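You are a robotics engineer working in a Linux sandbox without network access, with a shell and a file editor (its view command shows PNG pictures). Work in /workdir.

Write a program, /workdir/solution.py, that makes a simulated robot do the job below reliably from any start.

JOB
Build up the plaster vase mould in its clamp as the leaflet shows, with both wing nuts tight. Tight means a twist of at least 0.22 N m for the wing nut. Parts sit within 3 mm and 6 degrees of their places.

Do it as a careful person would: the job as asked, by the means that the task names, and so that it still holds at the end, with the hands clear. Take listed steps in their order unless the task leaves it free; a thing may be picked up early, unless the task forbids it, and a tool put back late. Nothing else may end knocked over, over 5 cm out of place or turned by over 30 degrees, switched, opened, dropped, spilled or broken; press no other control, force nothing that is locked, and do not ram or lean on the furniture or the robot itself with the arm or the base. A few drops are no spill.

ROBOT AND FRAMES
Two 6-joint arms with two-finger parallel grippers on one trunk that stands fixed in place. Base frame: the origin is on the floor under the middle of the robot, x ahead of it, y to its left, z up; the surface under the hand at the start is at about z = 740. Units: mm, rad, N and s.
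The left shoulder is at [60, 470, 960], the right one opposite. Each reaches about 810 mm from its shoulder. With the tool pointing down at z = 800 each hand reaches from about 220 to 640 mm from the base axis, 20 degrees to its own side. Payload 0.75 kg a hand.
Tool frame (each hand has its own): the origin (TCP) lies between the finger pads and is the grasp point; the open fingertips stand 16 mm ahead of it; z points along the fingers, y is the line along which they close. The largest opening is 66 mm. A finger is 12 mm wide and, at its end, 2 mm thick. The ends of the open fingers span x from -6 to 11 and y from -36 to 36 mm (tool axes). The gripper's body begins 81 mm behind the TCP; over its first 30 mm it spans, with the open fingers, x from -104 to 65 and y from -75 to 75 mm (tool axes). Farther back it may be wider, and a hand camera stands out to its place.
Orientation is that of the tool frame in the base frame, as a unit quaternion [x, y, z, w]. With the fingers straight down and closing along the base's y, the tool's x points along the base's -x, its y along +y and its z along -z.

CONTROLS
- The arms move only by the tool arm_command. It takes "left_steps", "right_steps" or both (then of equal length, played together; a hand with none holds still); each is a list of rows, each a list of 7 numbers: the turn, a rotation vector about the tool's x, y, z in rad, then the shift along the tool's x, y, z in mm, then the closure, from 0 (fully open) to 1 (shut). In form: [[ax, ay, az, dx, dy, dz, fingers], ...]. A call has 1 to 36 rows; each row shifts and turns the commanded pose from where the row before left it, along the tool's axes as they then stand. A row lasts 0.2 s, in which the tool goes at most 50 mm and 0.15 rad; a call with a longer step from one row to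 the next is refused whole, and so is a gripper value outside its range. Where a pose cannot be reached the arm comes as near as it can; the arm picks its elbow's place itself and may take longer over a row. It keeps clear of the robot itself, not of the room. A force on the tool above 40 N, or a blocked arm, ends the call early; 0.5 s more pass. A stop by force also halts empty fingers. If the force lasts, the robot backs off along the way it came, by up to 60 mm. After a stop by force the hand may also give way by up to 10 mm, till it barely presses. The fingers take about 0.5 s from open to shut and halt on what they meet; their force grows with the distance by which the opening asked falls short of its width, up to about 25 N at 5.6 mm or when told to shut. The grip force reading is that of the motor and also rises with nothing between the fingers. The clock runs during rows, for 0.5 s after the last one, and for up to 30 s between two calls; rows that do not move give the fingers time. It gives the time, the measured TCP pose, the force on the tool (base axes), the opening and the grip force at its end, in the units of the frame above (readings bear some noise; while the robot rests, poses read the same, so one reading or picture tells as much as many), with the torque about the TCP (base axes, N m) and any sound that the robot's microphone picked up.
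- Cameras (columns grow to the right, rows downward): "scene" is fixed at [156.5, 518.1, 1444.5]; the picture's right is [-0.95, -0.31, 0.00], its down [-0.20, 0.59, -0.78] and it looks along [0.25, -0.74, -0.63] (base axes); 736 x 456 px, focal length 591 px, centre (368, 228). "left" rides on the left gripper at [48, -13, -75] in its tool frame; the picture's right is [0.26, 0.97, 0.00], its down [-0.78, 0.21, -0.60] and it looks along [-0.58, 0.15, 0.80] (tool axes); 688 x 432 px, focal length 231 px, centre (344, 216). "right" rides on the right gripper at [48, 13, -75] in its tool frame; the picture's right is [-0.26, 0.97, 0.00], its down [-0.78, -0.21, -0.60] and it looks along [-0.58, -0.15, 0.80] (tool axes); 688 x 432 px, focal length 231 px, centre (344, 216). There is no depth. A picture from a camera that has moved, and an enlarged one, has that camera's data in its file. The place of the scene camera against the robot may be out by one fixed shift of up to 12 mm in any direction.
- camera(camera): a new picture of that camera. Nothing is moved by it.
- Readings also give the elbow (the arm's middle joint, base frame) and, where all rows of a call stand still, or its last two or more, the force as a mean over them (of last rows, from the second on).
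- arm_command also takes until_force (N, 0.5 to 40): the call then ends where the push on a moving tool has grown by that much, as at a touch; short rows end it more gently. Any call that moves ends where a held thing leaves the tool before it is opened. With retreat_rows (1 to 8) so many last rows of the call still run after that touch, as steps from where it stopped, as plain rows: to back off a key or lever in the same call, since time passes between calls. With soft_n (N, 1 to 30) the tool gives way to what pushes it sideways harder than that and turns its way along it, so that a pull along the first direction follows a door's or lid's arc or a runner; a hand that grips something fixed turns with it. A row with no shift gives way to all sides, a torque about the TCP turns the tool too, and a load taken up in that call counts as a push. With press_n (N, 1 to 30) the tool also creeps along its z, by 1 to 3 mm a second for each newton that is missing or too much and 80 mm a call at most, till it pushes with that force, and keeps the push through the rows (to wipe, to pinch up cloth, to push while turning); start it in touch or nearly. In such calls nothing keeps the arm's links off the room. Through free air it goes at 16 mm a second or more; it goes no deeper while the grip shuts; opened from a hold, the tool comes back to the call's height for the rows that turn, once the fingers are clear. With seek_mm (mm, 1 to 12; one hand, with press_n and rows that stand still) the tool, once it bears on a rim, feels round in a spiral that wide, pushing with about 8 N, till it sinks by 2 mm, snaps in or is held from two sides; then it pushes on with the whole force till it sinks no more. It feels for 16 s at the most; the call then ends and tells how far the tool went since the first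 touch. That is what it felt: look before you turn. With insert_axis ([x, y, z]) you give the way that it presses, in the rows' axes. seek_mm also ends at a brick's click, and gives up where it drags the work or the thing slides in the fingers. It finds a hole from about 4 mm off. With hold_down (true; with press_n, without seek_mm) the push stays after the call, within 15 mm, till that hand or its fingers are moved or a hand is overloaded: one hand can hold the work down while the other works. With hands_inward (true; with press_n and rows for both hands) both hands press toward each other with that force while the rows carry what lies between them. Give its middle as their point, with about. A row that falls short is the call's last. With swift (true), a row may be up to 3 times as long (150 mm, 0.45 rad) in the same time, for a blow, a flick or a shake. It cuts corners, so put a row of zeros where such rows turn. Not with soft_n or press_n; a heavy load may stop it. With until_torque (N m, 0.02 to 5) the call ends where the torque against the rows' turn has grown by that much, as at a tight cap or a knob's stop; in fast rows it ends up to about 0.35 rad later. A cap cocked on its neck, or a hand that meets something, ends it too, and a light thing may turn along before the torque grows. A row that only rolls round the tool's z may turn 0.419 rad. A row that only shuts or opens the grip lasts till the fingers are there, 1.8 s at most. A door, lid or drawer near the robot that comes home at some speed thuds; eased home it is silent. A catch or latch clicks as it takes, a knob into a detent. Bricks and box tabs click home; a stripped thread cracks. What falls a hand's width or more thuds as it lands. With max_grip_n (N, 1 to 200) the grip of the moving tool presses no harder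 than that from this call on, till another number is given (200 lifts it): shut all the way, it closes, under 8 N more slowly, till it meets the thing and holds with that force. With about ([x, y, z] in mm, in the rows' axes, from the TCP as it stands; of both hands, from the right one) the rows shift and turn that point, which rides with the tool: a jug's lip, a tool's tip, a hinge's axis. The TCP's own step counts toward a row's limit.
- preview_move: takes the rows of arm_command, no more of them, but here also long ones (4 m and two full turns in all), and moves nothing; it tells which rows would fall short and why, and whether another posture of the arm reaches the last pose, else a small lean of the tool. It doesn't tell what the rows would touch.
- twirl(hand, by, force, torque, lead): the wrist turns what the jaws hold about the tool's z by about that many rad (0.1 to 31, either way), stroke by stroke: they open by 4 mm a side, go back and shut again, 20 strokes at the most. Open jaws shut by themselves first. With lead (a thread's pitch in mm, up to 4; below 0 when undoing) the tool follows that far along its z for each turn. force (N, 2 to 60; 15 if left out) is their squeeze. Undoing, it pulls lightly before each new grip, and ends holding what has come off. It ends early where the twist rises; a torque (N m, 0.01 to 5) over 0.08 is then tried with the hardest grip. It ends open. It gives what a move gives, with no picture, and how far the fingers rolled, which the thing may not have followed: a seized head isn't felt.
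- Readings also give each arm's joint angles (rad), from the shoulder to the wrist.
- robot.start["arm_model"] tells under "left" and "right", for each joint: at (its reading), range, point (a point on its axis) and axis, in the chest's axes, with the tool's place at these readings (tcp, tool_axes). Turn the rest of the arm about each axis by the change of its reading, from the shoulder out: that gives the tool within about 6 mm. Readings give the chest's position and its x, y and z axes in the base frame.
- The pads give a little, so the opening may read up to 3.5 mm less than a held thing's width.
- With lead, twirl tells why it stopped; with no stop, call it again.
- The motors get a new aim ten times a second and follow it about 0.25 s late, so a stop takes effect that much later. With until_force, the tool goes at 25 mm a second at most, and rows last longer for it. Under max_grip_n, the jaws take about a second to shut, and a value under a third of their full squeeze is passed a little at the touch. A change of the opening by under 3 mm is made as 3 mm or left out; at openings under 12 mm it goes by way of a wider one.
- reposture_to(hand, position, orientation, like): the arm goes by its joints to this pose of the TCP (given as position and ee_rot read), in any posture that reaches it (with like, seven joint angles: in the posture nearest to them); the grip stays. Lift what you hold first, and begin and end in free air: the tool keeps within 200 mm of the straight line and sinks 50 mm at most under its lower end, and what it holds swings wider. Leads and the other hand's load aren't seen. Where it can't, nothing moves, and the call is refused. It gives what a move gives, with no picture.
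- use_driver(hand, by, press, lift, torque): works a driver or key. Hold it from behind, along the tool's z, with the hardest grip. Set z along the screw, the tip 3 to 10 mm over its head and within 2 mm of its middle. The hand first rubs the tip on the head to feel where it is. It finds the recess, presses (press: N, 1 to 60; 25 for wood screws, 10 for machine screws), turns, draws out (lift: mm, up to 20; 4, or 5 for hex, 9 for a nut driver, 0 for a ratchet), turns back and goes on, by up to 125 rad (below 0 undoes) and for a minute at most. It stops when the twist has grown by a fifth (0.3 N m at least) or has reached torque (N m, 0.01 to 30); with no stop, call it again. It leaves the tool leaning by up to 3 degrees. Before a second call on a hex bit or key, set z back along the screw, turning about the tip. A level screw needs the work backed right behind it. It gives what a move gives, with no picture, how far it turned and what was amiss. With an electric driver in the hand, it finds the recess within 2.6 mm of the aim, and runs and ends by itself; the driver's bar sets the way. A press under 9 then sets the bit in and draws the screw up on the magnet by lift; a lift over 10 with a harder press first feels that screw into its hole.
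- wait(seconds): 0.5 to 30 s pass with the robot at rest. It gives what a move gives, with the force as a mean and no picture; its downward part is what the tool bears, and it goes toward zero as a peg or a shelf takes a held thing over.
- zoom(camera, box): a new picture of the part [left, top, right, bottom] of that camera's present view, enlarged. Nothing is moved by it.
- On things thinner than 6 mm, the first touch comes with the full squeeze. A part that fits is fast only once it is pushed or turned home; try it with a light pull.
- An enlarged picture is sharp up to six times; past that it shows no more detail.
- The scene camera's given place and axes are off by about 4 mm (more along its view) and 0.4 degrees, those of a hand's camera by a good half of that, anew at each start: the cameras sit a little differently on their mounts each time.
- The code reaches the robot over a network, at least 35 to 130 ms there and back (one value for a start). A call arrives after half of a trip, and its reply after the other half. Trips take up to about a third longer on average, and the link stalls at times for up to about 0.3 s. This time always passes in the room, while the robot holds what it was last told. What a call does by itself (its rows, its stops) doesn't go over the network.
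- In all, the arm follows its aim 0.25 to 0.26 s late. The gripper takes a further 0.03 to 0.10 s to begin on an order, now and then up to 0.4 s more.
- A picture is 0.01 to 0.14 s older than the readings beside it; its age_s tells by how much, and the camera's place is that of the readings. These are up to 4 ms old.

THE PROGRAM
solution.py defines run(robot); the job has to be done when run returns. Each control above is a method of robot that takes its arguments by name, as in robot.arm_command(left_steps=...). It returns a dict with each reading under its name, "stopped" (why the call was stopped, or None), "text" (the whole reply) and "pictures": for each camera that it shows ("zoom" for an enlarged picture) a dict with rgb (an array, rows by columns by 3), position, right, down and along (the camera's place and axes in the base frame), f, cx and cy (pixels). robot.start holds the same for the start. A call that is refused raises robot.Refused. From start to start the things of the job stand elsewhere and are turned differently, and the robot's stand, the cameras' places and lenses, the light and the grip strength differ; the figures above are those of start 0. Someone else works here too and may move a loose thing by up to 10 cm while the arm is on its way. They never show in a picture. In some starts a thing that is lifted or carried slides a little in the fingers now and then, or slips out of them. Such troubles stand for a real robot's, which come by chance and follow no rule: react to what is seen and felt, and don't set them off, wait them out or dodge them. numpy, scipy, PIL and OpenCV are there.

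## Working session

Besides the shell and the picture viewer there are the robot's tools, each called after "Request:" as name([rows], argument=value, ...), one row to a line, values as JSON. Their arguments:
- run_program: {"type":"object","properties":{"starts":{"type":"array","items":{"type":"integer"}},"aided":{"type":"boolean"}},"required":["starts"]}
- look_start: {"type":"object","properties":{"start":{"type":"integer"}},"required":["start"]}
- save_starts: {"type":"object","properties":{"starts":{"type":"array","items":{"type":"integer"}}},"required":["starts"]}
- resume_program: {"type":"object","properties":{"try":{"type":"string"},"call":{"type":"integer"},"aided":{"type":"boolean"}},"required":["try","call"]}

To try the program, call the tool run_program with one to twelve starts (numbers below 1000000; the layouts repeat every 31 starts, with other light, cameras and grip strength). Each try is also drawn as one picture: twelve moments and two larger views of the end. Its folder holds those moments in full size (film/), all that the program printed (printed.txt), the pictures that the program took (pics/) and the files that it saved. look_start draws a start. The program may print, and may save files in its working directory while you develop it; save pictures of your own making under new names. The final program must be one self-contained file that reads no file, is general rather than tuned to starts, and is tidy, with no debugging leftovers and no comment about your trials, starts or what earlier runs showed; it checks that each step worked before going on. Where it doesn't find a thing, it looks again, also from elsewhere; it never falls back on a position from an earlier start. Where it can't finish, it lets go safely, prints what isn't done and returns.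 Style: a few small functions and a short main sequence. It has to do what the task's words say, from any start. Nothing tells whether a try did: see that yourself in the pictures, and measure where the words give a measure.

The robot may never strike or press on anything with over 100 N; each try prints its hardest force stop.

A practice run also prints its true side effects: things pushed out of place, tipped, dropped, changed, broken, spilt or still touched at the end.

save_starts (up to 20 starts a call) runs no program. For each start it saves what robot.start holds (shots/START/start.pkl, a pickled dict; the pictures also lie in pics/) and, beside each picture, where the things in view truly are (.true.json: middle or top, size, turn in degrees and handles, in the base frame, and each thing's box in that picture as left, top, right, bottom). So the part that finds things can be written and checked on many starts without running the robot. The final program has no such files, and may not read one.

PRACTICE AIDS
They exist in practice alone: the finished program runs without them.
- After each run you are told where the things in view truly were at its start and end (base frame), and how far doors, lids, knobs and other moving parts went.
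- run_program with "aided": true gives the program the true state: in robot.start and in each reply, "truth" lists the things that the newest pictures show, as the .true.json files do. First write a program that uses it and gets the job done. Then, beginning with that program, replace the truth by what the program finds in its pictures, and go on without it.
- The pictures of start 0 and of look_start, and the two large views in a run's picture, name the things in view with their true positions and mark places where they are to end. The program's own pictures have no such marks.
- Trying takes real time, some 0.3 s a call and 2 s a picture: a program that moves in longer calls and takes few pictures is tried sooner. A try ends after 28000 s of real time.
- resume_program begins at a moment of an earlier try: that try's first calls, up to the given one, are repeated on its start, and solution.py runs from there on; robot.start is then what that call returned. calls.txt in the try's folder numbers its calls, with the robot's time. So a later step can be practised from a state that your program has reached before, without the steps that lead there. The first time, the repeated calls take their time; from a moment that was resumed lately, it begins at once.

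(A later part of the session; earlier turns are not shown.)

View /workdir/runs/002_start0/pics/001_zoom.png

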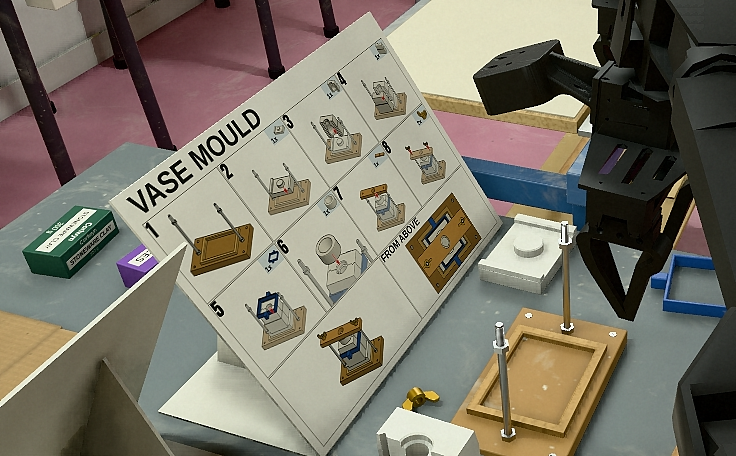

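View /workdir/runs/002_start0/pics/006_zoom.png

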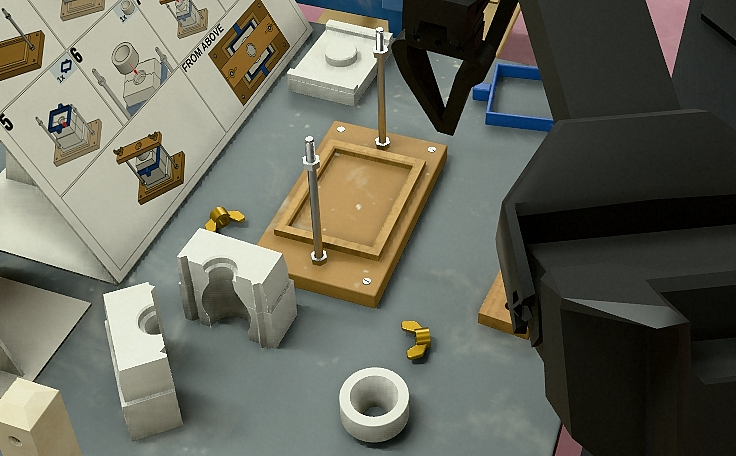

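View /workdir/runs/002_start0/pics/007_zoom.png

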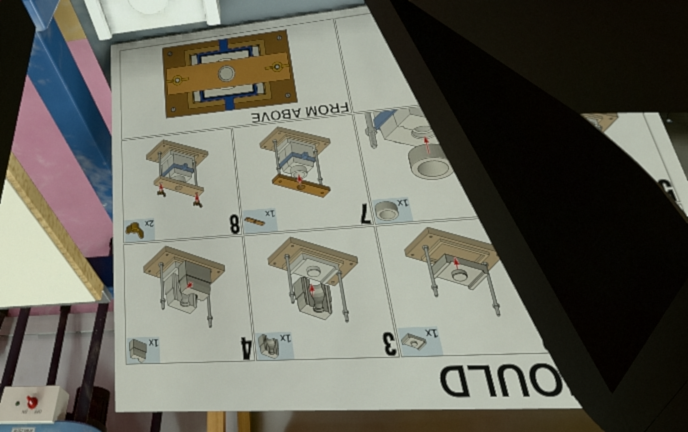

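View /workdir/runs/002_start0/film.png

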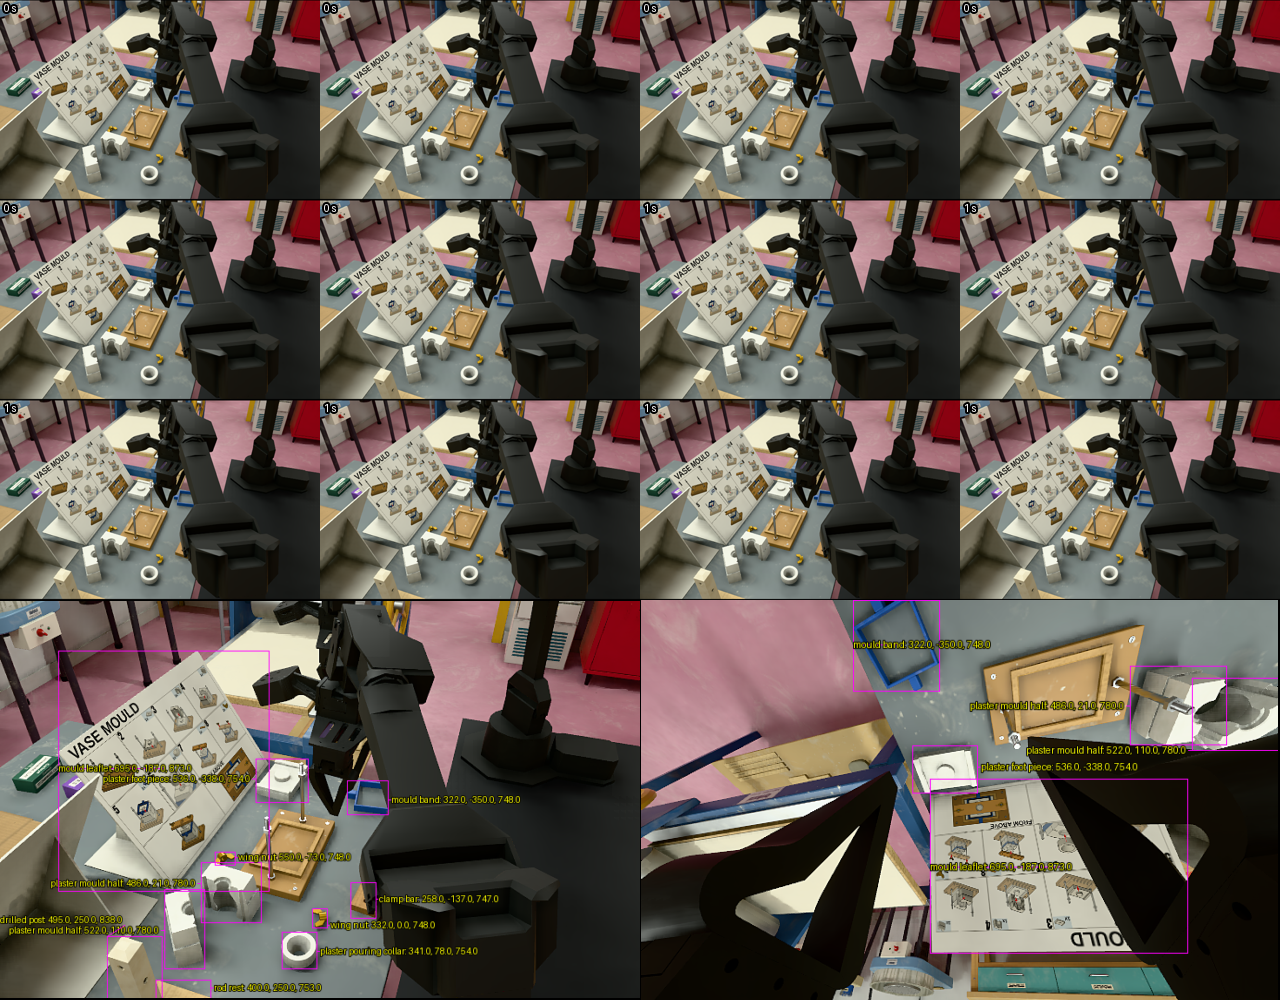

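```bash
cd /workdir; cat > /tmp/m.py <<'EOF'
import pickle, json, numpy as np
from PIL import Image
for g in range(0,20,6):
    W=Image.new('RGB',(736*2,456*3))
    for i in range(6):
        if g+i>=20: break
        W.paste(Image.open(f'shots/{g+i}/pics/000_scene.png'),((i%2)*736,(i//2)*456))
    W.save(f'/tmp/sc{g}.png')
for s in range(20):
    T={}
    for c in ('scene','left','right'):
        for t in json.load(open(f'shots/{s}/pics/000_{c}.true.json'))['things']:
            T[(t['name'],tuple(t['centre']))]=t
    st=pickle.load(open(f'shots/{s}/start.pkl','rb'))
    print('---',s, st['left_position'], st['right_position'], st['chest position'], st['pictures']['scene']['position'], st['pictures']['scene']['f'],st['pictures']['right']['f'])
    for k,t in sorted(T.items()):
        print('  ',t['name'],t['centre'],t['size'],t['yaw'],t['tilt'],t['foot_top_z'])
EOF
python3 /tmp/m.py
```

```text
--- 0 [287.0, 42.2, 1062.9] [374.4, -251.7, 1054.2] [0.2, 0.2, 960.1] [ 156.5  518.1 1444.5] 591.3 231.3
   clamp bar [258.0, -137.0, 747.0] [200.0, 46.0, 14.0] -95.0 0 [740.0, 754.0]
   drilled post [495.0, 250.0, 838.0] [30.0, 30.0, 178.0] -90.0 0 [749.0, 927.0]
   firing rod [355.0, 211.0, 763.0] [140.0, 5.0, 5.0] 0.0 15 [760.0, 766.0]
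   firing rod [355.0, 251.0, 763.0] [140.0, 5.0, 5.0] 0.0 15 [760.0, 766.0]
   firing rod [355.0, 291.0, 763.0] [140.0, 5.0, 5.0] 0.0 15 [760.0, 766.0]
   mould band [322.0, -350.0, 748.0] [91.0, 122.0, 16.0] 98.0 0 [740.0, 756.0]
   mould leaflet [695.0, -187.0, 873.0] [420.0, 193.0, 265.0] -91.0 0 [740.0, 1005.0]
   plaster foot piece [536.0, -338.0, 754.0] [112.0, 80.0, 29.0] -92.0 0 [740.0, 769.0]
   plaster mould half [486.0, 21.0, 780.0] [88.0, 44.0, 80.0] 177.0 0 [740.0, 820.0]
   plaster mould half [522.0, 110.0, 780.0] [88.0, 44.0, 80.0] -50.0 0 [740.0, 820.0]
   plaster pouring collar [341.0, 78.0, 754.0] [54.0, 54.0, 29.0] 76.0 0 [740.0, 769.0]
   rod rest [400.0, 250.0, 753.0] [120.0, 260.0, 27.0] -90.0 0 [740.0, 767.0]
   wing nut [332.0, 0.0, 748.0] [39.0, 17.0, 21.0] 118.0 90 [740.0, 757.0]
   wing nut [550.0, -73.0, 748.0] [39.0, 17.0, 21.0] -128.0 90 [740.0, 757.0]
--- 1 [273.5, 97.7, 1077.0] [312.7, -166.5, 1057.1] [-0.1, 0.1, 959.9] [ 191.   602.2 1393. ] 519.2 231.3
   clamp bar [330.0, -45.0, 747.0] [200.0, 46.0, 14.0] -84.0 0 [740.0, 754.0]
   drilled post [545.0, 300.0, 838.0] [30.0, 30.0, 178.0] -90.0 0 [749.0, 927.0]
   firing rod [405.0, 260.0, 763.0] [140.0, 5.0, 5.0] 0.0 15 [760.0, 766.0]
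   firing rod [405.0, 300.0, 763.0] [140.0, 5.0, 5.0] 0.0 15 [760.0, 766.0]
   firing rod [405.0, 340.0, 763.0] [140.0, 5.0, 5.0] 0.0 15 [760.0, 766.0]
   mould band [353.0, -256.0, 748.0] [91.0, 122.0, 16.0] -116.0 0 [740.0, 756.0]
   plaster foot piece [546.0, -284.0, 754.0] [112.0, 80.0, 29.0] 92.0 0 [740.0, 769.0]
   plaster mould half [447.0, 111.0, 780.0] [88.0, 44.0, 80.0] 126.0 0 [740.0, 820.0]
   plaster mould half [568.0, 117.0, 780.0] [88.0, 44.0, 80.0] 34.0 0 [740.0, 820.0]
   plaster pouring collar [328.0, 111.0, 754.0] [54.0, 54.0, 29.0] -86.0 0 [740.0, 769.0]
   rod rest [450.0, 300.0, 753.0] [120.0, 260.0, 27.0] -90.0 0 [740.0, 767.0]
   wing nut [328.0, 177.0, 748.0] [39.0, 17.0, 21.0] -124.0 90 [740.0, 757.0]
   wing nut [577.0, -83.0, 748.0] [39.0, 17.0, 21.0] -152.0 90 [740.0, 757.0]
--- 2 [268.8, 110.1, 1073.5] [342.0, -91.3, 1024.4] [0.1, -0.1, 960.1] [ 270.6 -656.  1431. ] 508.7 231.3
   clamp bar [305.0, 9.0, 747.0] [200.0, 46.0, 14.0] -116.0 0 [740.0, 754.0]
   drilled post [495.0, 350.0, 838.0] [30.0, 30.0, 178.0] -90.0 0 [749.0, 927.0]
   firing rod [355.0, 311.0, 763.0] [140.0, 5.0, 5.0] 0.0 15 [760.0, 766.0]
   firing rod [355.0, 351.0, 763.0] [140.0, 5.0, 5.0] 0.0 15 [760.0, 766.0]
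   firing rod [355.0, 391.0, 763.0] [140.0, 5.0, 5.0] 0.0 15 [760.0, 766.0]
   mould band [328.0, -201.0, 748.0] [91.0, 122.0, 16.0] -118.0 0 [740.0, 756.0]
   mould leaflet [728.0, -84.0, 873.0] [420.0, 193.0, 265.0] -86.0 0 [740.0, 1005.0]
   plaster foot piece [558.0, -212.0, 754.0] [112.0, 80.0, 29.0] -85.0 0 [740.0, 769.0]
   plaster mould half [408.0, 211.0, 780.0] [88.0, 44.0, 80.0] -46.0 0 [740.0, 820.0]
   plaster mould half [517.0, 87.0, 780.0] [88.0, 44.0, 80.0] -19.0 0 [740.0, 820.0]
   plaster pouring collar [513.0, 216.0, 754.0] [54.0, 54.0, 29.0] 38.0 0 [740.0, 769.0]
   rod rest [400.0, 350.0, 753.0] [120.0, 260.0, 27.0] -90.0 0 [740.0, 767.0]
   wing nut [405.0, 119.0, 748.0] [39.0, 17.0, 21.0] 50.0 90 [740.0, 757.0]
   wing nut [553.0, -20.0, 748.0] [39.0, 17.0, 21.0] -162.0 90 [740.0, 757.0]
--- 3 [363.9, 207.1, 1025.6] [326.6, -136.9, 1026.0] [0.2, -0.1, 959.9] [ -27.9  374.8 1547. ] 479.5 231.3
   clamp bar [317.0, -76.0, 747.0] [200.0, 46.0, 14.0] -87.0 0 [740.0, 754.0]
   drilled post [545.0, 300.0, 838.0] [30.0, 30.0, 178.0] -90.0 0 [749.0, 927.0]
   firing rod [405.0, 261.0, 763.0] [140.0, 5.0, 5.0] 0.0 15 [760.0, 766.0]
   firing rod [405.0, 301.0, 763.0] [140.0, 5.0, 5.0] 0.0 15 [760.0, 766.0]
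   firing rod [405.0, 341.0, 763.0] [140.0, 5.0, 5.0] 0.0 15 [760.0, 766.0]
   mould band [340.0, -315.0, 748.0] [91.0, 122.0, 16.0] 19.0 0 [740.0, 756.0]
   mould leaflet [722.0, -130.0, 873.0] [420.0, 193.0, 265.0] -90.0 0 [740.0, 1005.0]
   plaster foot piece [553.0, -277.0, 754.0] [112.0, 80.0, 29.0] -102.0 0 [740.0, 769.0]
   plaster mould half [465.0, 127.0, 780.0] [88.0, 44.0, 80.0] 103.0 0 [740.0, 820.0]
   plaster mould half [548.0, 121.0, 780.0] [88.0, 44.0, 80.0] -98.0 0 [740.0, 820.0]
   plaster pouring collar [303.0, 187.0, 754.0] [54.0, 54.0, 29.0] 4.0 0 [740.0, 769.0]
   rod rest [450.0, 300.0, 753.0] [120.0, 260.0, 27.0] -90.0 0 [740.0, 767.0]
   square foot [470.0, 460.0, 759.0] [102.0, 102.0, 38.0] -90.0 0 [740.0, 778.0]
   wing nut [311.0, 128.0, 748.0] [39.0, 17.0, 21.0] 9.0 90 [740.0, 757.0]
   wing nut [383.0, 6.0, 748.0] [39.0, 17.0, 21.0] 59.0 90 [740.0, 757.0]
--- 4 [316.3, 159.9, 1084.4] [277.6, -83.6, 1096.8] [-0.1, 0.0, 960.2] [  45.6 -796.  1076.8] 554.8 231.3
   clamp bar [253.0, 58.0, 747.0] [200.0, 46.0, 14.0] -85.0 0 [740.0, 754.0]
   drilled post [495.0, 350.0, 838.0] [30.0, 30.0, 178.0] -90.0 0 [749.0, 927.0]
   firing rod [355.0, 310.0, 763.0] [140.0, 5.0, 5.0] 0.0 15 [760.0, 766.0]
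   firing rod [355.0, 350.0, 763.0] [140.0, 5.0, 5.0] 0.0 15 [760.0, 766.0]
   firing rod [355.0, 390.0, 763.0] [140.0, 5.0, 5.0] 0.0 15 [760.0, 766.0]
   mould band [312.0, -245.0, 748.0] [91.0, 122.0, 16.0] -96.0 0 [740.0, 756.0]
   plaster foot piece [475.0, -231.0, 754.0] [112.0, 80.0, 29.0] -108.0 0 [740.0, 769.0]
   plaster mould half [374.0, 211.0, 780.0] [88.0, 44.0, 80.0] 92.0 0 [740.0, 820.0]
   plaster mould half [472.0, 143.0, 780.0] [88.0, 44.0, 80.0] 57.0 0 [740.0, 820.0]
   plaster pouring collar [555.0, 240.0, 754.0] [54.0, 54.0, 29.0] 178.0 0 [740.0, 769.0]
   rod rest [400.0, 350.0, 753.0] [120.0, 260.0, 27.0] -90.0 0 [740.0, 767.0]
   wing nut [299.0, -102.0, 748.0] [39.0, 17.0, 21.0] 115.0 90 [740.0, 757.0]
   wing nut [388.0, 119.0, 748.0] [39.0, 17.0, 21.0] -155.0 90 [740.0, 757.0]
--- 5 [314.3, 163.9, 1080.8] [284.9, -57.5, 1082.2] [-0.2, -0.1, 960.0] [  -76.7 -1143.9  2014.5] 626.4 231.3
   clamp bar [295.0, 17.0, 747.0] [200.0, 46.0, 14.0] 86.0 0 [740.0, 754.0]
   drilled post [495.0, 350.0, 838.0] [30.0, 30.0, 178.0] -90.0 0 [749.0, 927.0]
   firing rod [355.0, 310.0, 763.0] [140.0, 5.0, 5.0] 0.0 15 [760.0, 766.0]
   firing rod [355.0, 350.0, 763.0] [140.0, 5.0, 5.0] 0.0 15 [760.0, 766.0]
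   firing rod [355.0, 390.0, 763.0] [140.0, 5.0, 5.0] 0.0 15 [760.0, 766.0]
   mould band [302.0, -197.0, 748.0] [91.0, 122.0, 16.0] -19.0 0 [740.0, 756.0]
   plaster foot piece [518.0, -220.0, 754.0] [112.0, 80.0, 29.0] -3.0 0 [740.0, 769.0]
   plaster mould half [355.0, 188.0, 780.0] [88.0, 44.0, 80.0] 144.0 0 [740.0, 820.0]
   plaster mould half [534.0, 228.0, 780.0] [88.0, 44.0, 80.0] 15.0 0 [740.0, 820.0]
   plaster pouring collar [551.0, 124.0, 754.0] [54.0, 54.0, 29.0] 136.0 0 [740.0, 769.0]
   rod rest [400.0, 350.0, 753.0] [120.0, 260.0, 27.0] -90.0 0 [740.0, 767.0]
   wing nut [271.0, 228.0, 748.0] [39.0, 17.0, 21.0] 117.0 90 [740.0, 757.0]
   wing nut [546.0, 16.0, 748.0] [39.0, 17.0, 21.0] -123.0 90 [740.0, 757.0]
--- 6 [270.9, 103.8, 1088.3] [274.2, -93.5, 1087.0] [0.1, 0.2, 959.9] [ 132.1  570.6 1454.8] 532.1 231.3
   clamp bar [309.0, -67.0, 747.0] [200.0, 46.0, 14.0] -94.0 0 [740.0, 754.0]
   drilled post [545.0, 300.0, 838.0] [30.0, 30.0, 178.0] -90.0 0 [749.0, 927.0]
   firing rod [405.0, 261.0, 763.0] [140.0, 5.0, 5.0] 0.0 15 [760.0, 766.0]
   firing rod [405.0, 301.0, 763.0] [140.0, 5.0, 5.0] 0.0 15 [760.0, 766.0]
   firing rod [405.0, 341.0, 763.0] [140.0, 5.0, 5.0] 0.0 15 [760.0, 766.0]
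   mould band [360.0, -263.0, 748.0] [91.0, 122.0, 16.0] -149.0 0 [740.0, 756.0]
   plaster foot piece [565.0, -282.0, 754.0] [112.0, 80.0, 29.0] -29.0 0 [740.0, 769.0]
   plaster mould half [385.0, -100.0, 780.0] [88.0, 44.0, 80.0] -97.0 0 [740.0, 820.0]
   plaster mould half [458.0, 117.0, 780.0] [88.0, 44.0, 80.0] 118.0 0 [740.0, 820.0]
   plaster pouring collar [332.0, 184.0, 754.0] [54.0, 54.0, 29.0] -161.0 0 [740.0, 769.0]
   rod rest [450.0, 300.0, 753.0] [120.0, 260.0, 27.0] -90.0 0 [740.0, 767.0]
   wing nut [573.0, -71.0, 748.0] [39.0, 17.0, 21.0] -6.0 90 [740.0, 757.0]
   wing nut [622.0, 86.0, 748.0] [39.0, 17.0, 21.0] -74.0 90 [740.0, 757.0]
--- 7 [428.1, 292.1, 1025.3] [351.0, -46.6, 1023.4] [0.0, -0.2, 960.0] [  28.7 -423.7 1527.8] 626.4 231.3
   carton leaflet [761.0, 460.0, 873.0] [420.0, 193.0, 265.0] 90.0 0 [740.0, 1005.0]
   clamp bar [311.0, 100.0, 747.0] [200.0, 46.0, 14.0] -91.0 0 [740.0, 754.0]
   drilled post [545.0, 450.0, 838.0] [30.0, 30.0, 178.0] -90.0 0 [749.0, 927.0]
   firing rod [405.0, 410.0, 763.0] [140.0, 5.0, 5.0] 0.0 15 [760.0, 766.0]
   firing rod [405.0, 450.0, 763.0] [140.0, 5.0, 5.0] 0.0 15 [760.0, 766.0]
   firing rod [405.0, 490.0, 763.0] [140.0, 5.0, 5.0] 0.0 15 [760.0, 766.0]
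   mould band [419.0, -123.0, 748.0] [91.0, 122.0, 16.0] 99.0 0 [740.0, 756.0]
   plaster foot piece [580.0, -95.0, 754.0] [112.0, 80.0, 29.0] 96.0 0 [740.0, 769.0]
   plaster mould half [341.0, 312.0, 780.0] [88.0, 44.0, 80.0] -46.0 0 [740.0, 820.0]
   plaster mould half [538.0, 260.0, 780.0] [88.0, 44.0, 80.0] 175.0 0 [740.0, 820.0]
   plaster pouring collar [397.0, 55.0, 754.0] [54.0, 54.0, 29.0] 67.0 0 [740.0, 769.0]
   rod rest [450.0, 450.0, 753.0] [120.0, 260.0, 27.0] -90.0 0 [740.0, 767.0]
   square foot [470.0, 610.0, 759.0] [102.0, 102.0, 38.0] -90.0 0 [740.0, 778.0]
   wing nut [386.0, 199.0, 748.0] [39.0, 17.0, 21.0] -12.0 90 [740.0, 757.0]
   wing nut [429.0, 250.0, 748.0] [39.0, 17.0, 21.0] -31.0 90 [740.0, 757.0]
--- 8 [351.0, 43.5, 1023.7] [313.4, -277.5, 1150.9] [-0.1, -0.1, 959.9] [ 290.3  508.  1479.1] 584.0 231.3
   clamp bar [304.0, -109.0, 747.0] [200.0, 46.0, 14.0] -90.0 0 [740.0, 754.0]
   drilled post [545.0, 300.0, 838.0] [30.0, 30.0, 178.0] -90.0 0 [749.0, 927.0]
   firing rod [405.0, 261.0, 763.0] [140.0, 5.0, 5.0] 0.0 15 [760.0, 766.0]
   firing rod [405.0, 301.0, 763.0] [140.0, 5.0, 5.0] 0.0 15 [760.0, 766.0]
   firing rod [405.0, 341.0, 763.0] [140.0, 5.0, 5.0] 0.0 15 [760.0, 766.0]
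   mould band [335.0, -303.0, 748.0] [91.0, 122.0, 16.0] 89.0 0 [740.0, 756.0]
   plaster foot piece [517.0, -268.0, 754.0] [112.0, 80.0, 29.0] -8.0 0 [740.0, 769.0]
   plaster mould half [383.0, 50.0, 780.0] [88.0, 44.0, 80.0] 86.0 0 [740.0, 820.0]
   plaster mould half [591.0, 111.0, 780.0] [88.0, 44.0, 80.0] 144.0 0 [740.0, 820.0]
   plaster pouring collar [381.0, -125.0, 754.0] [54.0, 54.0, 29.0] 122.0 0 [740.0, 769.0]
   rod rest [450.0, 300.0, 753.0] [120.0, 260.0, 27.0] -90.0 0 [740.0, 767.0]
   wing nut [429.0, -303.0, 748.0] [39.0, 17.0, 21.0] -93.0 90 [740.0, 757.0]
   wing nut [594.0, -169.0, 748.0] [39.0, 17.0, 21.0] -162.0 90 [740.0, 757.0]
--- 9 [375.7, 312.3, 1088.7] [345.8, -75.1, 1023.9] [0.1, -0.0, 959.7] [ 208.8 -688.4 1362.6] 489.9 231.3
   carton leaflet [711.0, 410.0, 873.0] [420.0, 193.0, 265.0] 90.0 0 [740.0, 1005.0]
   clamp bar [266.0, 0.0, 747.0] [200.0, 46.0, 14.0] -92.0 0 [740.0, 754.0]
   drilled post [495.0, 400.0, 838.0] [30.0, 30.0, 178.0] -90.0 0 [749.0, 927.0]
   firing rod [355.0, 361.0, 763.0] [140.0, 5.0, 5.0] 0.0 15 [760.0, 766.0]
   firing rod [355.0, 401.0, 763.0] [140.0, 5.0, 5.0] 0.0 15 [760.0, 766.0]
   firing rod [355.0, 441.0, 763.0] [140.0, 5.0, 5.0] 0.0 15 [760.0, 766.0]
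   mould band [301.0, -195.0, 748.0] [91.0, 122.0, 16.0] 69.0 0 [740.0, 756.0]
   mould leaflet [698.0, -27.0, 873.0] [420.0, 193.0, 265.0] -90.0 0 [740.0, 1005.0]
   plaster foot piece [509.0, -202.0, 754.0] [112.0, 80.0, 29.0] 83.0 0 [740.0, 769.0]
   plaster mould half [515.0, 197.0, 780.0] [88.0, 44.0, 80.0] -39.0 0 [740.0, 820.0]
   plaster mould half [524.0, 287.0, 780.0] [88.0, 44.0, 80.0] 3.0 0 [740.0, 820.0]
   plaster pouring collar [360.0, 208.0, 754.0] [54.0, 54.0, 29.0] -23.0 0 [740.0, 769.0]
   rod rest [400.0, 400.0, 753.0] [120.0, 260.0, 27.0] -90.0 0 [740.0, 767.0]
   square foot [420.0, 560.0, 759.0] [102.0, 102.0, 38.0] -90.0 0 [740.0, 778.0]
   wing nut [331.0, 129.0, 748.0] [39.0, 17.0, 21.0] 4.0 90 [740.0, 757.0]
   wing nut [335.0, 282.0, 748.0] [39.0, 17.0, 21.0] 126.0 90 [740.0, 757.0]
--- 10 [331.8, 255.3, 1105.7] [284.3, -58.1, 1081.3] [-0.0, 0.0, 959.8] [  54.7  691.8 1354.9] 626.4 231.3
   clamp bar [330.0, 6.0, 747.0] [200.0, 46.0, 14.0] -105.0 0 [740.0, 754.0]
   drilled post [545.0, 400.0, 838.0] [30.0, 30.0, 178.0] -90.0 0 [749.0, 927.0]
   firing rod [405.0, 360.0, 763.0] [140.0, 5.0, 5.0] 0.0 15 [760.0, 766.0]
   firing rod [405.0, 400.0, 763.0] [140.0, 5.0, 5.0] 0.0 15 [760.0, 766.0]
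   firing rod [405.0, 440.0, 763.0] [140.0, 5.0, 5.0] 0.0 15 [760.0, 766.0]
   mould band [396.0, -195.0, 748.0] [91.0, 122.0, 16.0] 100.0 0 [740.0, 756.0]
   plaster foot piece [567.0, -197.0, 754.0] [112.0, 80.0, 29.0] -106.0 0 [740.0, 769.0]
   plaster mould half [451.0, 273.0, 780.0] [88.0, 44.0, 80.0] 124.0 0 [740.0, 820.0]
   plaster mould half [566.0, 163.0, 780.0] [88.0, 44.0, 80.0] 149.0 0 [740.0, 820.0]
   plaster pouring collar [318.0, 186.0, 754.0] [54.0, 54.0, 29.0] -75.0 0 [740.0, 769.0]
   rod rest [450.0, 400.0, 753.0] [120.0, 260.0, 27.0] -90.0 0 [740.0, 767.0]
   wing nut [367.0, 273.0, 748.0] [39.0, 17.0, 21.0] 74.0 90 [740.0, 757.0]
   wing nut [417.0, 126.0, 748.0] [39.0, 17.0, 21.0] 51.0 90 [740.0, 757.0]
--- 11 [363.7, 207.5, 1025.2] [336.6, -108.9, 1024.8] [0.1, 0.1, 960.0] [ -312.9 -1102.6  1909.9] 626.4 231.3
   carton leaflet [711.0, 360.0, 873.0] [420.0, 193.0, 265.0] 90.0 0 [740.0, 1005.0]
   clamp bar [255.0, -26.0, 747.0] [200.0, 46.0, 14.0] -84.0 0 [740.0, 754.0]
   drilled post [495.0, 350.0, 838.0] [30.0, 30.0, 178.0] -90.0 0 [749.0, 927.0]
   firing rod [355.0, 311.0, 763.0] [140.0, 5.0, 5.0] 0.0 15 [760.0, 766.0]
   firing rod [355.0, 351.0, 763.0] [140.0, 5.0, 5.0] 0.0 15 [760.0, 766.0]
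   firing rod [355.0, 391.0, 763.0] [140.0, 5.0, 5.0] 0.0 15 [760.0, 766.0]
   mould band [343.0, -219.0, 748.0] [91.0, 122.0, 16.0] 94.0 0 [740.0, 756.0]
   mould leaflet [689.0, -85.0, 873.0] [420.0, 193.0, 265.0] -90.0 0 [740.0, 1005.0]
   plaster foot piece [500.0, -226.0, 754.0] [112.0, 80.0, 29.0] -127.0 0 [740.0, 769.0]
   plaster mould half [444.0, 186.0, 780.0] [88.0, 44.0, 80.0] -54.0 0 [740.0, 820.0]
   plaster mould half [535.0, -44.0, 780.0] [88.0, 44.0, 80.0] 76.0 0 [740.0, 820.0]
   plaster pouring collar [306.0, 157.0, 754.0] [54.0, 54.0, 29.0] 11.0 0 [740.0, 769.0]
   rod rest [400.0, 350.0, 753.0] [120.0, 260.0, 27.0] -90.0 0 [740.0, 767.0]
   square foot [420.0, 510.0, 759.0] [102.0, 102.0, 38.0] -90.0 0 [740.0, 778.0]
   wing nut [244.0, -253.0, 748.0] [39.0, 17.0, 21.0] -103.0 90 [740.0, 757.0]
   wing nut [302.0, 229.0, 748.0] [39.0, 17.0, 21.0] 74.0 90 [740.0, 757.0]
--- 12 [284.6, 59.3, 1075.1] [289.6, -204.1, 1127.9] [0.1, -0.1, 960.0] [ 174.9 -629.8 1565.2] 561.1 231.3
   clamp bar [358.0, -78.0, 747.0] [200.0, 46.0, 14.0] -93.0 0 [740.0, 754.0]
   drilled post [545.0, 300.0, 838.0] [30.0, 30.0, 178.0] -90.0 0 [749.0, 927.0]
   firing rod [405.0, 261.0, 763.0] [140.0, 5.0, 5.0] 0.0 15 [760.0, 766.0]
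   firing rod [405.0, 301.0, 763.0] [140.0, 5.0, 5.0] 0.0 15 [760.0, 766.0]
   firing rod [405.0, 341.0, 763.0] [140.0, 5.0, 5.0] 0.0 15 [760.0, 766.0]
   mould band [385.0, -285.0, 748.0] [91.0, 122.0, 16.0] -73.0 0 [740.0, 756.0]
   plaster foot piece [524.0, -260.0, 754.0] [112.0, 80.0, 29.0] -89.0 0 [740.0, 769.0]
   plaster mould half [403.0, 105.0, 780.0] [88.0, 44.0, 80.0] 86.0 0 [740.0, 820.0]
   plaster mould half [496.0, 165.0, 780.0] [88.0, 44.0, 80.0] 21.0 0 [740.0, 820.0]
   plaster pouring collar [304.0, 157.0, 754.0] [54.0, 54.0, 29.0] 105.0 0 [740.0, 769.0]
   rod rest [450.0, 300.0, 753.0] [120.0, 260.0, 27.0] -90.0 0 [740.0, 767.0]
   wing nut [581.0, -129.0, 748.0] [39.0, 17.0, 21.0] -82.0 90 [740.0, 757.0]
   wing nut [621.0, -192.0, 748.0] [39.0, 17.0, 21.0] -83.0 90 [740.0, 757.0]
--- 13 [331.7, 125.1, 1025.1] [322.8, -145.1, 1062.7] [0.2, 0.1, 959.9] [ 225.6 -675.2 1489.7] 546.4 231.3
   clamp bar [296.0, -16.0, 747.0] [200.0, 46.0, 14.0] -104.0 0 [740.0, 754.0]
   drilled post [495.0, 350.0, 838.0] [30.0, 30.0, 178.0] -90.0 0 [749.0, 927.0]
   firing rod [355.0, 310.0, 763.0] [140.0, 5.0, 5.0] 0.0 15 [760.0, 766.0]
   firing rod [355.0, 350.0, 763.0] [140.0, 5.0, 5.0] 0.0 15 [760.0, 766.0]
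   firing rod [355.0, 390.0, 763.0] [140.0, 5.0, 5.0] 0.0 15 [760.0, 766.0]
   mould band [345.0, -203.0, 748.0] [91.0, 122.0, 16.0] -97.0 0 [740.0, 756.0]
   plaster foot piece [508.0, -225.0, 754.0] [112.0, 80.0, 29.0] 72.0 0 [740.0, 769.0]
   plaster mould half [414.0, 200.0, 780.0] [88.0, 44.0, 80.0] -82.0 0 [740.0, 820.0]
   plaster mould half [580.0, 16.0, 780.0] [88.0, 44.0, 80.0] -96.0 0 [740.0, 820.0]
   plaster pouring collar [295.0, 161.0, 754.0] [54.0, 54.0, 29.0] 57.0 0 [740.0, 769.0]
   rod rest [400.0, 350.0, 753.0] [120.0, 260.0, 27.0] -90.0 0 [740.0, 767.0]
   wing nut [362.0, -296.0, 748.0] [39.0, 17.0, 21.0] 153.0 90 [740.0, 757.0]
   wing nut [587.0, -118.0, 748.0] [39.0, 17.0, 21.0] 173.0 90 [740.0, 757.0]
--- 14 [328.5, 133.3, 1024.9] [409.6, -249.8, 1025.6] [-0.1, 0.1, 960.1] [   90.  -1051.6  1553.8] 626.4 231.3
   clamp bar [306.0, -68.0, 747.0] [200.0, 46.0, 14.0] -106.0 0 [740.0, 754.0]
   drilled post [495.0, 300.0, 838.0] [30.0, 30.0, 178.0] -90.0 0 [749.0, 927.0]
   firing rod [355.0, 261.0, 763.0] [140.0, 5.0, 5.0] 0.0 15 [760.0, 766.0]
   firing rod [355.0, 301.0, 763.0] [140.0, 5.0, 5.0] 0.0 15 [760.0, 766.0]
   firing rod [355.0, 341.0, 763.0] [140.0, 5.0, 5.0] 0.0 15 [760.0, 766.0]
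   mould band [280.0, -277.0, 748.0] [91.0, 122.0, 16.0] -176.0 0 [740.0, 756.0]
   mould leaflet [716.0, -137.0, 873.0] [420.0, 193.0, 265.0] -88.0 0 [740.0, 1005.0]
   plaster foot piece [477.0, -275.0, 754.0] [112.0, 80.0, 29.0] 160.0 0 [740.0, 769.0]
   plaster mould half [425.0, 109.0, 780.0] [88.0, 44.0, 80.0] 66.0 0 [740.0, 820.0]
   plaster mould half [480.0, 195.0, 780.0] [88.0, 44.0, 80.0] -179.0 0 [740.0, 820.0]
   plaster pouring collar [326.0, 109.0, 754.0] [54.0, 54.0, 29.0] -157.0 0 [740.0, 769.0]
   rod rest [400.0, 300.0, 753.0] [120.0, 260.0, 27.0] -90.0 0 [740.0, 767.0]
   square foot [420.0, 460.0, 759.0] [102.0, 102.0, 38.0] -90.0 0 [740.0, 778.0]
   wing nut [514.0, 82.0, 748.0] [39.0, 17.0, 21.0] 144.0 90 [740.0, 757.0]
   wing nut [562.0, -86.0, 748.0] [39.0, 17.0, 21.0] 104.0 90 [740.0, 757.0]
--- 15 [323.2, 144.7, 1025.6] [338.4, -104.5, 1024.4] [-0.1, -0.0, 959.9] [-577.  -835.3 1918. ] 626.4 231.3
   clamp bar [302.0, 11.0, 747.0] [200.0, 46.0, 14.0] -83.0 0 [740.0, 754.0]
   drilled post [545.0, 400.0, 838.0] [30.0, 30.0, 178.0] -90.0 0 [749.0, 927.0]
   firing rod [405.0, 361.0, 763.0] [140.0, 5.0, 5.0] 0.0 15 [760.0, 766.0]
   firing rod [405.0, 401.0, 763.0] [140.0, 5.0, 5.0] 0.0 15 [760.0, 766.0]
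   firing rod [405.0, 441.0, 763.0] [140.0, 5.0, 5.0] 0.0 15 [760.0, 766.0]
   mould band [343.0, -164.0, 748.0] [91.0, 122.0, 16.0] -87.0 0 [740.0, 756.0]
   mould leaflet [739.0, -35.0, 873.0] [420.0, 193.0, 265.0] -90.0 0 [740.0, 1005.0]
   plaster foot piece [536.0, -151.0, 754.0] [112.0, 80.0, 29.0] -25.0 0 [740.0, 769.0]
   plaster mould half [388.0, 188.0, 780.0] [88.0, 44.0, 80.0] -25.0 0 [740.0, 820.0]
   plaster mould half [516.0, 210.0, 780.0] [88.0, 44.0, 80.0] 60.0 0 [740.0, 820.0]
   plaster pouring collar [378.0, 288.0, 754.0] [54.0, 54.0, 29.0] -114.0 0 [740.0, 769.0]
   rod rest [450.0, 400.0, 753.0] [120.0, 260.0, 27.0] -90.0 0 [740.0, 767.0]
   wing nut [301.0, 166.0, 748.0] [39.0, 17.0, 21.0] -2.0 90 [740.0, 757.0]
   wing nut [306.0, -244.0, 748.0] [39.0, 17.0, 21.0] 0.0 90 [740.0, 757.0]
--- 16 [297.0, 193.6, 1135.3] [286.2, -47.5, 1070.7] [0.0, 0.0, 960.2] [  75.8 -938.  1527.2] 626.4 231.3
   clamp bar [276.0, 85.0, 747.0] [200.0, 46.0, 14.0] -90.0 0 [740.0, 754.0]
   drilled post [495.0, 450.0, 838.0] [30.0, 30.0, 178.0] -90.0 0 [749.0, 927.0]
   firing rod [355.0, 410.0, 763.0] [140.0, 5.0, 5.0] 0.0 15 [760.0, 766.0]
   mould band [319.0, -112.0, 748.0] [91.0, 122.0, 16.0] 23.0 0 [740.0, 756.0]
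   plaster foot piece [523.0, -118.0, 754.0] [112.0, 80.0, 29.0] 98.0 0 [740.0, 769.0]
   plaster mould half [470.0, 284.0, 780.0] [88.0, 44.0, 80.0] 147.0 0 [740.0, 820.0]
   plaster mould half [515.0, 196.0, 780.0] [88.0, 44.0, 80.0] 176.0 0 [740.0, 820.0]
   plaster pouring collar [282.0, 277.0, 754.0] [54.0, 54.0, 29.0] 3.0 0 [740.0, 769.0]
   wing nut [338.0, 45.0, 748.0] [39.0, 17.0, 21.0] 168.0 90 [740.0, 757.0]
   wing nut [564.0, -1.0, 748.0] [39.0, 17.0, 21.0] 112.0 90 [740.0, 757.0]
--- 17 [276.3, 88.2, 1069.0] [366.5, -200.8, 1026.1] [-0.1, -0.0, 960.0] [ 214.1  592.6 1356.7] 548.5 231.3
   clamp bar [383.0, -100.0, 747.0] [200.0, 46.0, 14.0] 68.0 0 [740.0, 754.0]
   drilled post [595.0, 250.0, 838.0] [30.0, 30.0, 178.0] -90.0 0 [749.0, 927.0]
   firing rod [455.0, 210.0, 763.0] [140.0, 5.0, 5.0] 0.0 15 [760.0, 766.0]
   firing rod [455.0, 250.0, 763.0] [140.0, 5.0, 5.0] 0.0 15 [760.0, 766.0]
   firing rod [455.0, 290.0, 763.0] [140.0, 5.0, 5.0] 0.0 15 [760.0, 766.0]
   mould band [476.0, -299.0, 748.0] [91.0, 122.0, 16.0] -97.0 0 [740.0, 756.0]
   plaster foot piece [627.0, -331.0, 754.0] [112.0, 80.0, 29.0] -51.0 0 [740.0, 769.0]
   plaster mould half [531.0, 124.0, 780.0] [88.0, 44.0, 80.0] -73.0 0 [740.0, 820.0]
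   plaster mould half [668.0, 120.0, 780.0] [88.0, 44.0, 80.0] -96.0 0 [740.0, 820.0]
   plaster pouring collar [430.0, 131.0, 754.0] [54.0, 54.0, 29.0] -170.0 0 [740.0, 769.0]
   rod rest [500.0, 250.0, 753.0] [120.0, 260.0, 27.0] -90.0 0 [740.0, 767.0]
   wing nut [365.0, -259.0, 748.0] [39.0, 17.0, 21.0] -52.0 90 [740.0, 757.0]
   wing nut [401.0, 49.0, 748.0] [39.0, 17.0, 21.0] -84.0 90 [740.0, 757.0]
--- 18 [351.5, 41.0, 1023.2] [297.2, -294.7, 1109.6] [0.2, -0.1, 959.9] [-383.   728.5 2072.7] 626.4 231.3
   clamp bar [258.0, -58.0, 747.0] [200.0, 46.0, 14.0] -97.0 0 [740.0, 754.0]
   drilled post [495.0, 250.0, 838.0] [30.0, 30.0, 178.0] -90.0 0 [749.0, 927.0]
   firing rod [355.0, 210.0, 763.0] [140.0, 5.0, 5.0] 0.0 15 [760.0, 766.0]
   firing rod [355.0, 250.0, 763.0] [140.0, 5.0, 5.0] 0.0 15 [760.0, 766.0]
   firing rod [355.0, 290.0, 763.0] [140.0, 5.0, 5.0] 0.0 15 [760.0, 766.0]
   mould band [292.0, -297.0, 748.0] [91.0, 122.0, 16.0] -83.0 0 [740.0, 756.0]
   plaster foot piece [473.0, -347.0, 754.0] [112.0, 80.0, 29.0] -180.0 0 [740.0, 769.0]
   plaster mould half [398.0, 50.0, 780.0] [88.0, 44.0, 80.0] -85.0 0 [740.0, 820.0]
   plaster mould half [539.0, 79.0, 780.0] [88.0, 44.0, 80.0] 140.0 0 [740.0, 820.0]
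   plaster pouring collar [559.0, -119.0, 754.0] [54.0, 54.0, 29.0] -9.0 0 [740.0, 769.0]
   rod rest [400.0, 250.0, 753.0] [120.0, 260.0, 27.0] -90.0 0 [740.0, 767.0]
   wing nut [308.0, -200.0, 748.0] [39.0, 17.0, 21.0] 60.0 90 [740.0, 757.0]
   wing nut [334.0, 110.0, 748.0] [39.0, 17.0, 21.0] -108.0 90 [740.0, 757.0]
--- 19 [353.9, 224.1, 1073.9] [275.8, -89.4, 1067.3] [0.1, -0.0, 960.1] [ 194.7  710.8 1411.5] 540.7 231.3
   clamp bar [356.0, 102.0, 747.0] [200.0, 46.0, 14.0] -104.0 0 [740.0, 754.0]
   drilled post [545.0, 400.0, 838.0] [30.0, 30.0, 178.0] -90.0 0 [749.0, 927.0]
   firing rod [405.0, 360.0, 763.0] [140.0, 5.0, 5.0] 0.0 15 [760.0, 766.0]
   firing rod [405.0, 400.0, 763.0] [140.0, 5.0, 5.0] 0.0 15 [760.0, 766.0]
   firing rod [405.0, 440.0, 763.0] [140.0, 5.0, 5.0] 0.0 15 [760.0, 766.0]
   mould band [330.0, -159.0, 748.0] [91.0, 122.0, 16.0] 179.0 0 [740.0, 756.0]
   plaster foot piece [547.0, -163.0, 754.0] [112.0, 80.0, 29.0] -14.0 0 [740.0, 769.0]
   plaster mould half [530.0, 254.0, 780.0] [88.0, 44.0, 80.0] -118.0 0 [740.0, 820.0]
   plaster mould half [562.0, 140.0, 780.0] [88.0, 44.0, 80.0] -27.0 0 [740.0, 820.0]
   plaster pouring collar [334.0, 275.0, 754.0] [54.0, 54.0, 29.0] 5.0 0 [740.0, 769.0]
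   rod rest [450.0, 400.0, 753.0] [120.0, 260.0, 27.0] -90.0 0 [740.0, 767.0]
   wing nut [361.0, -42.0, 748.0] [39.0, 17.0, 21.0] 141.0 90 [740.0, 757.0]
   wing nut [437.0, -204.0, 748.0] [39.0, 17.0, 21.0] -126.0 90 [740.0, 757.0]
```

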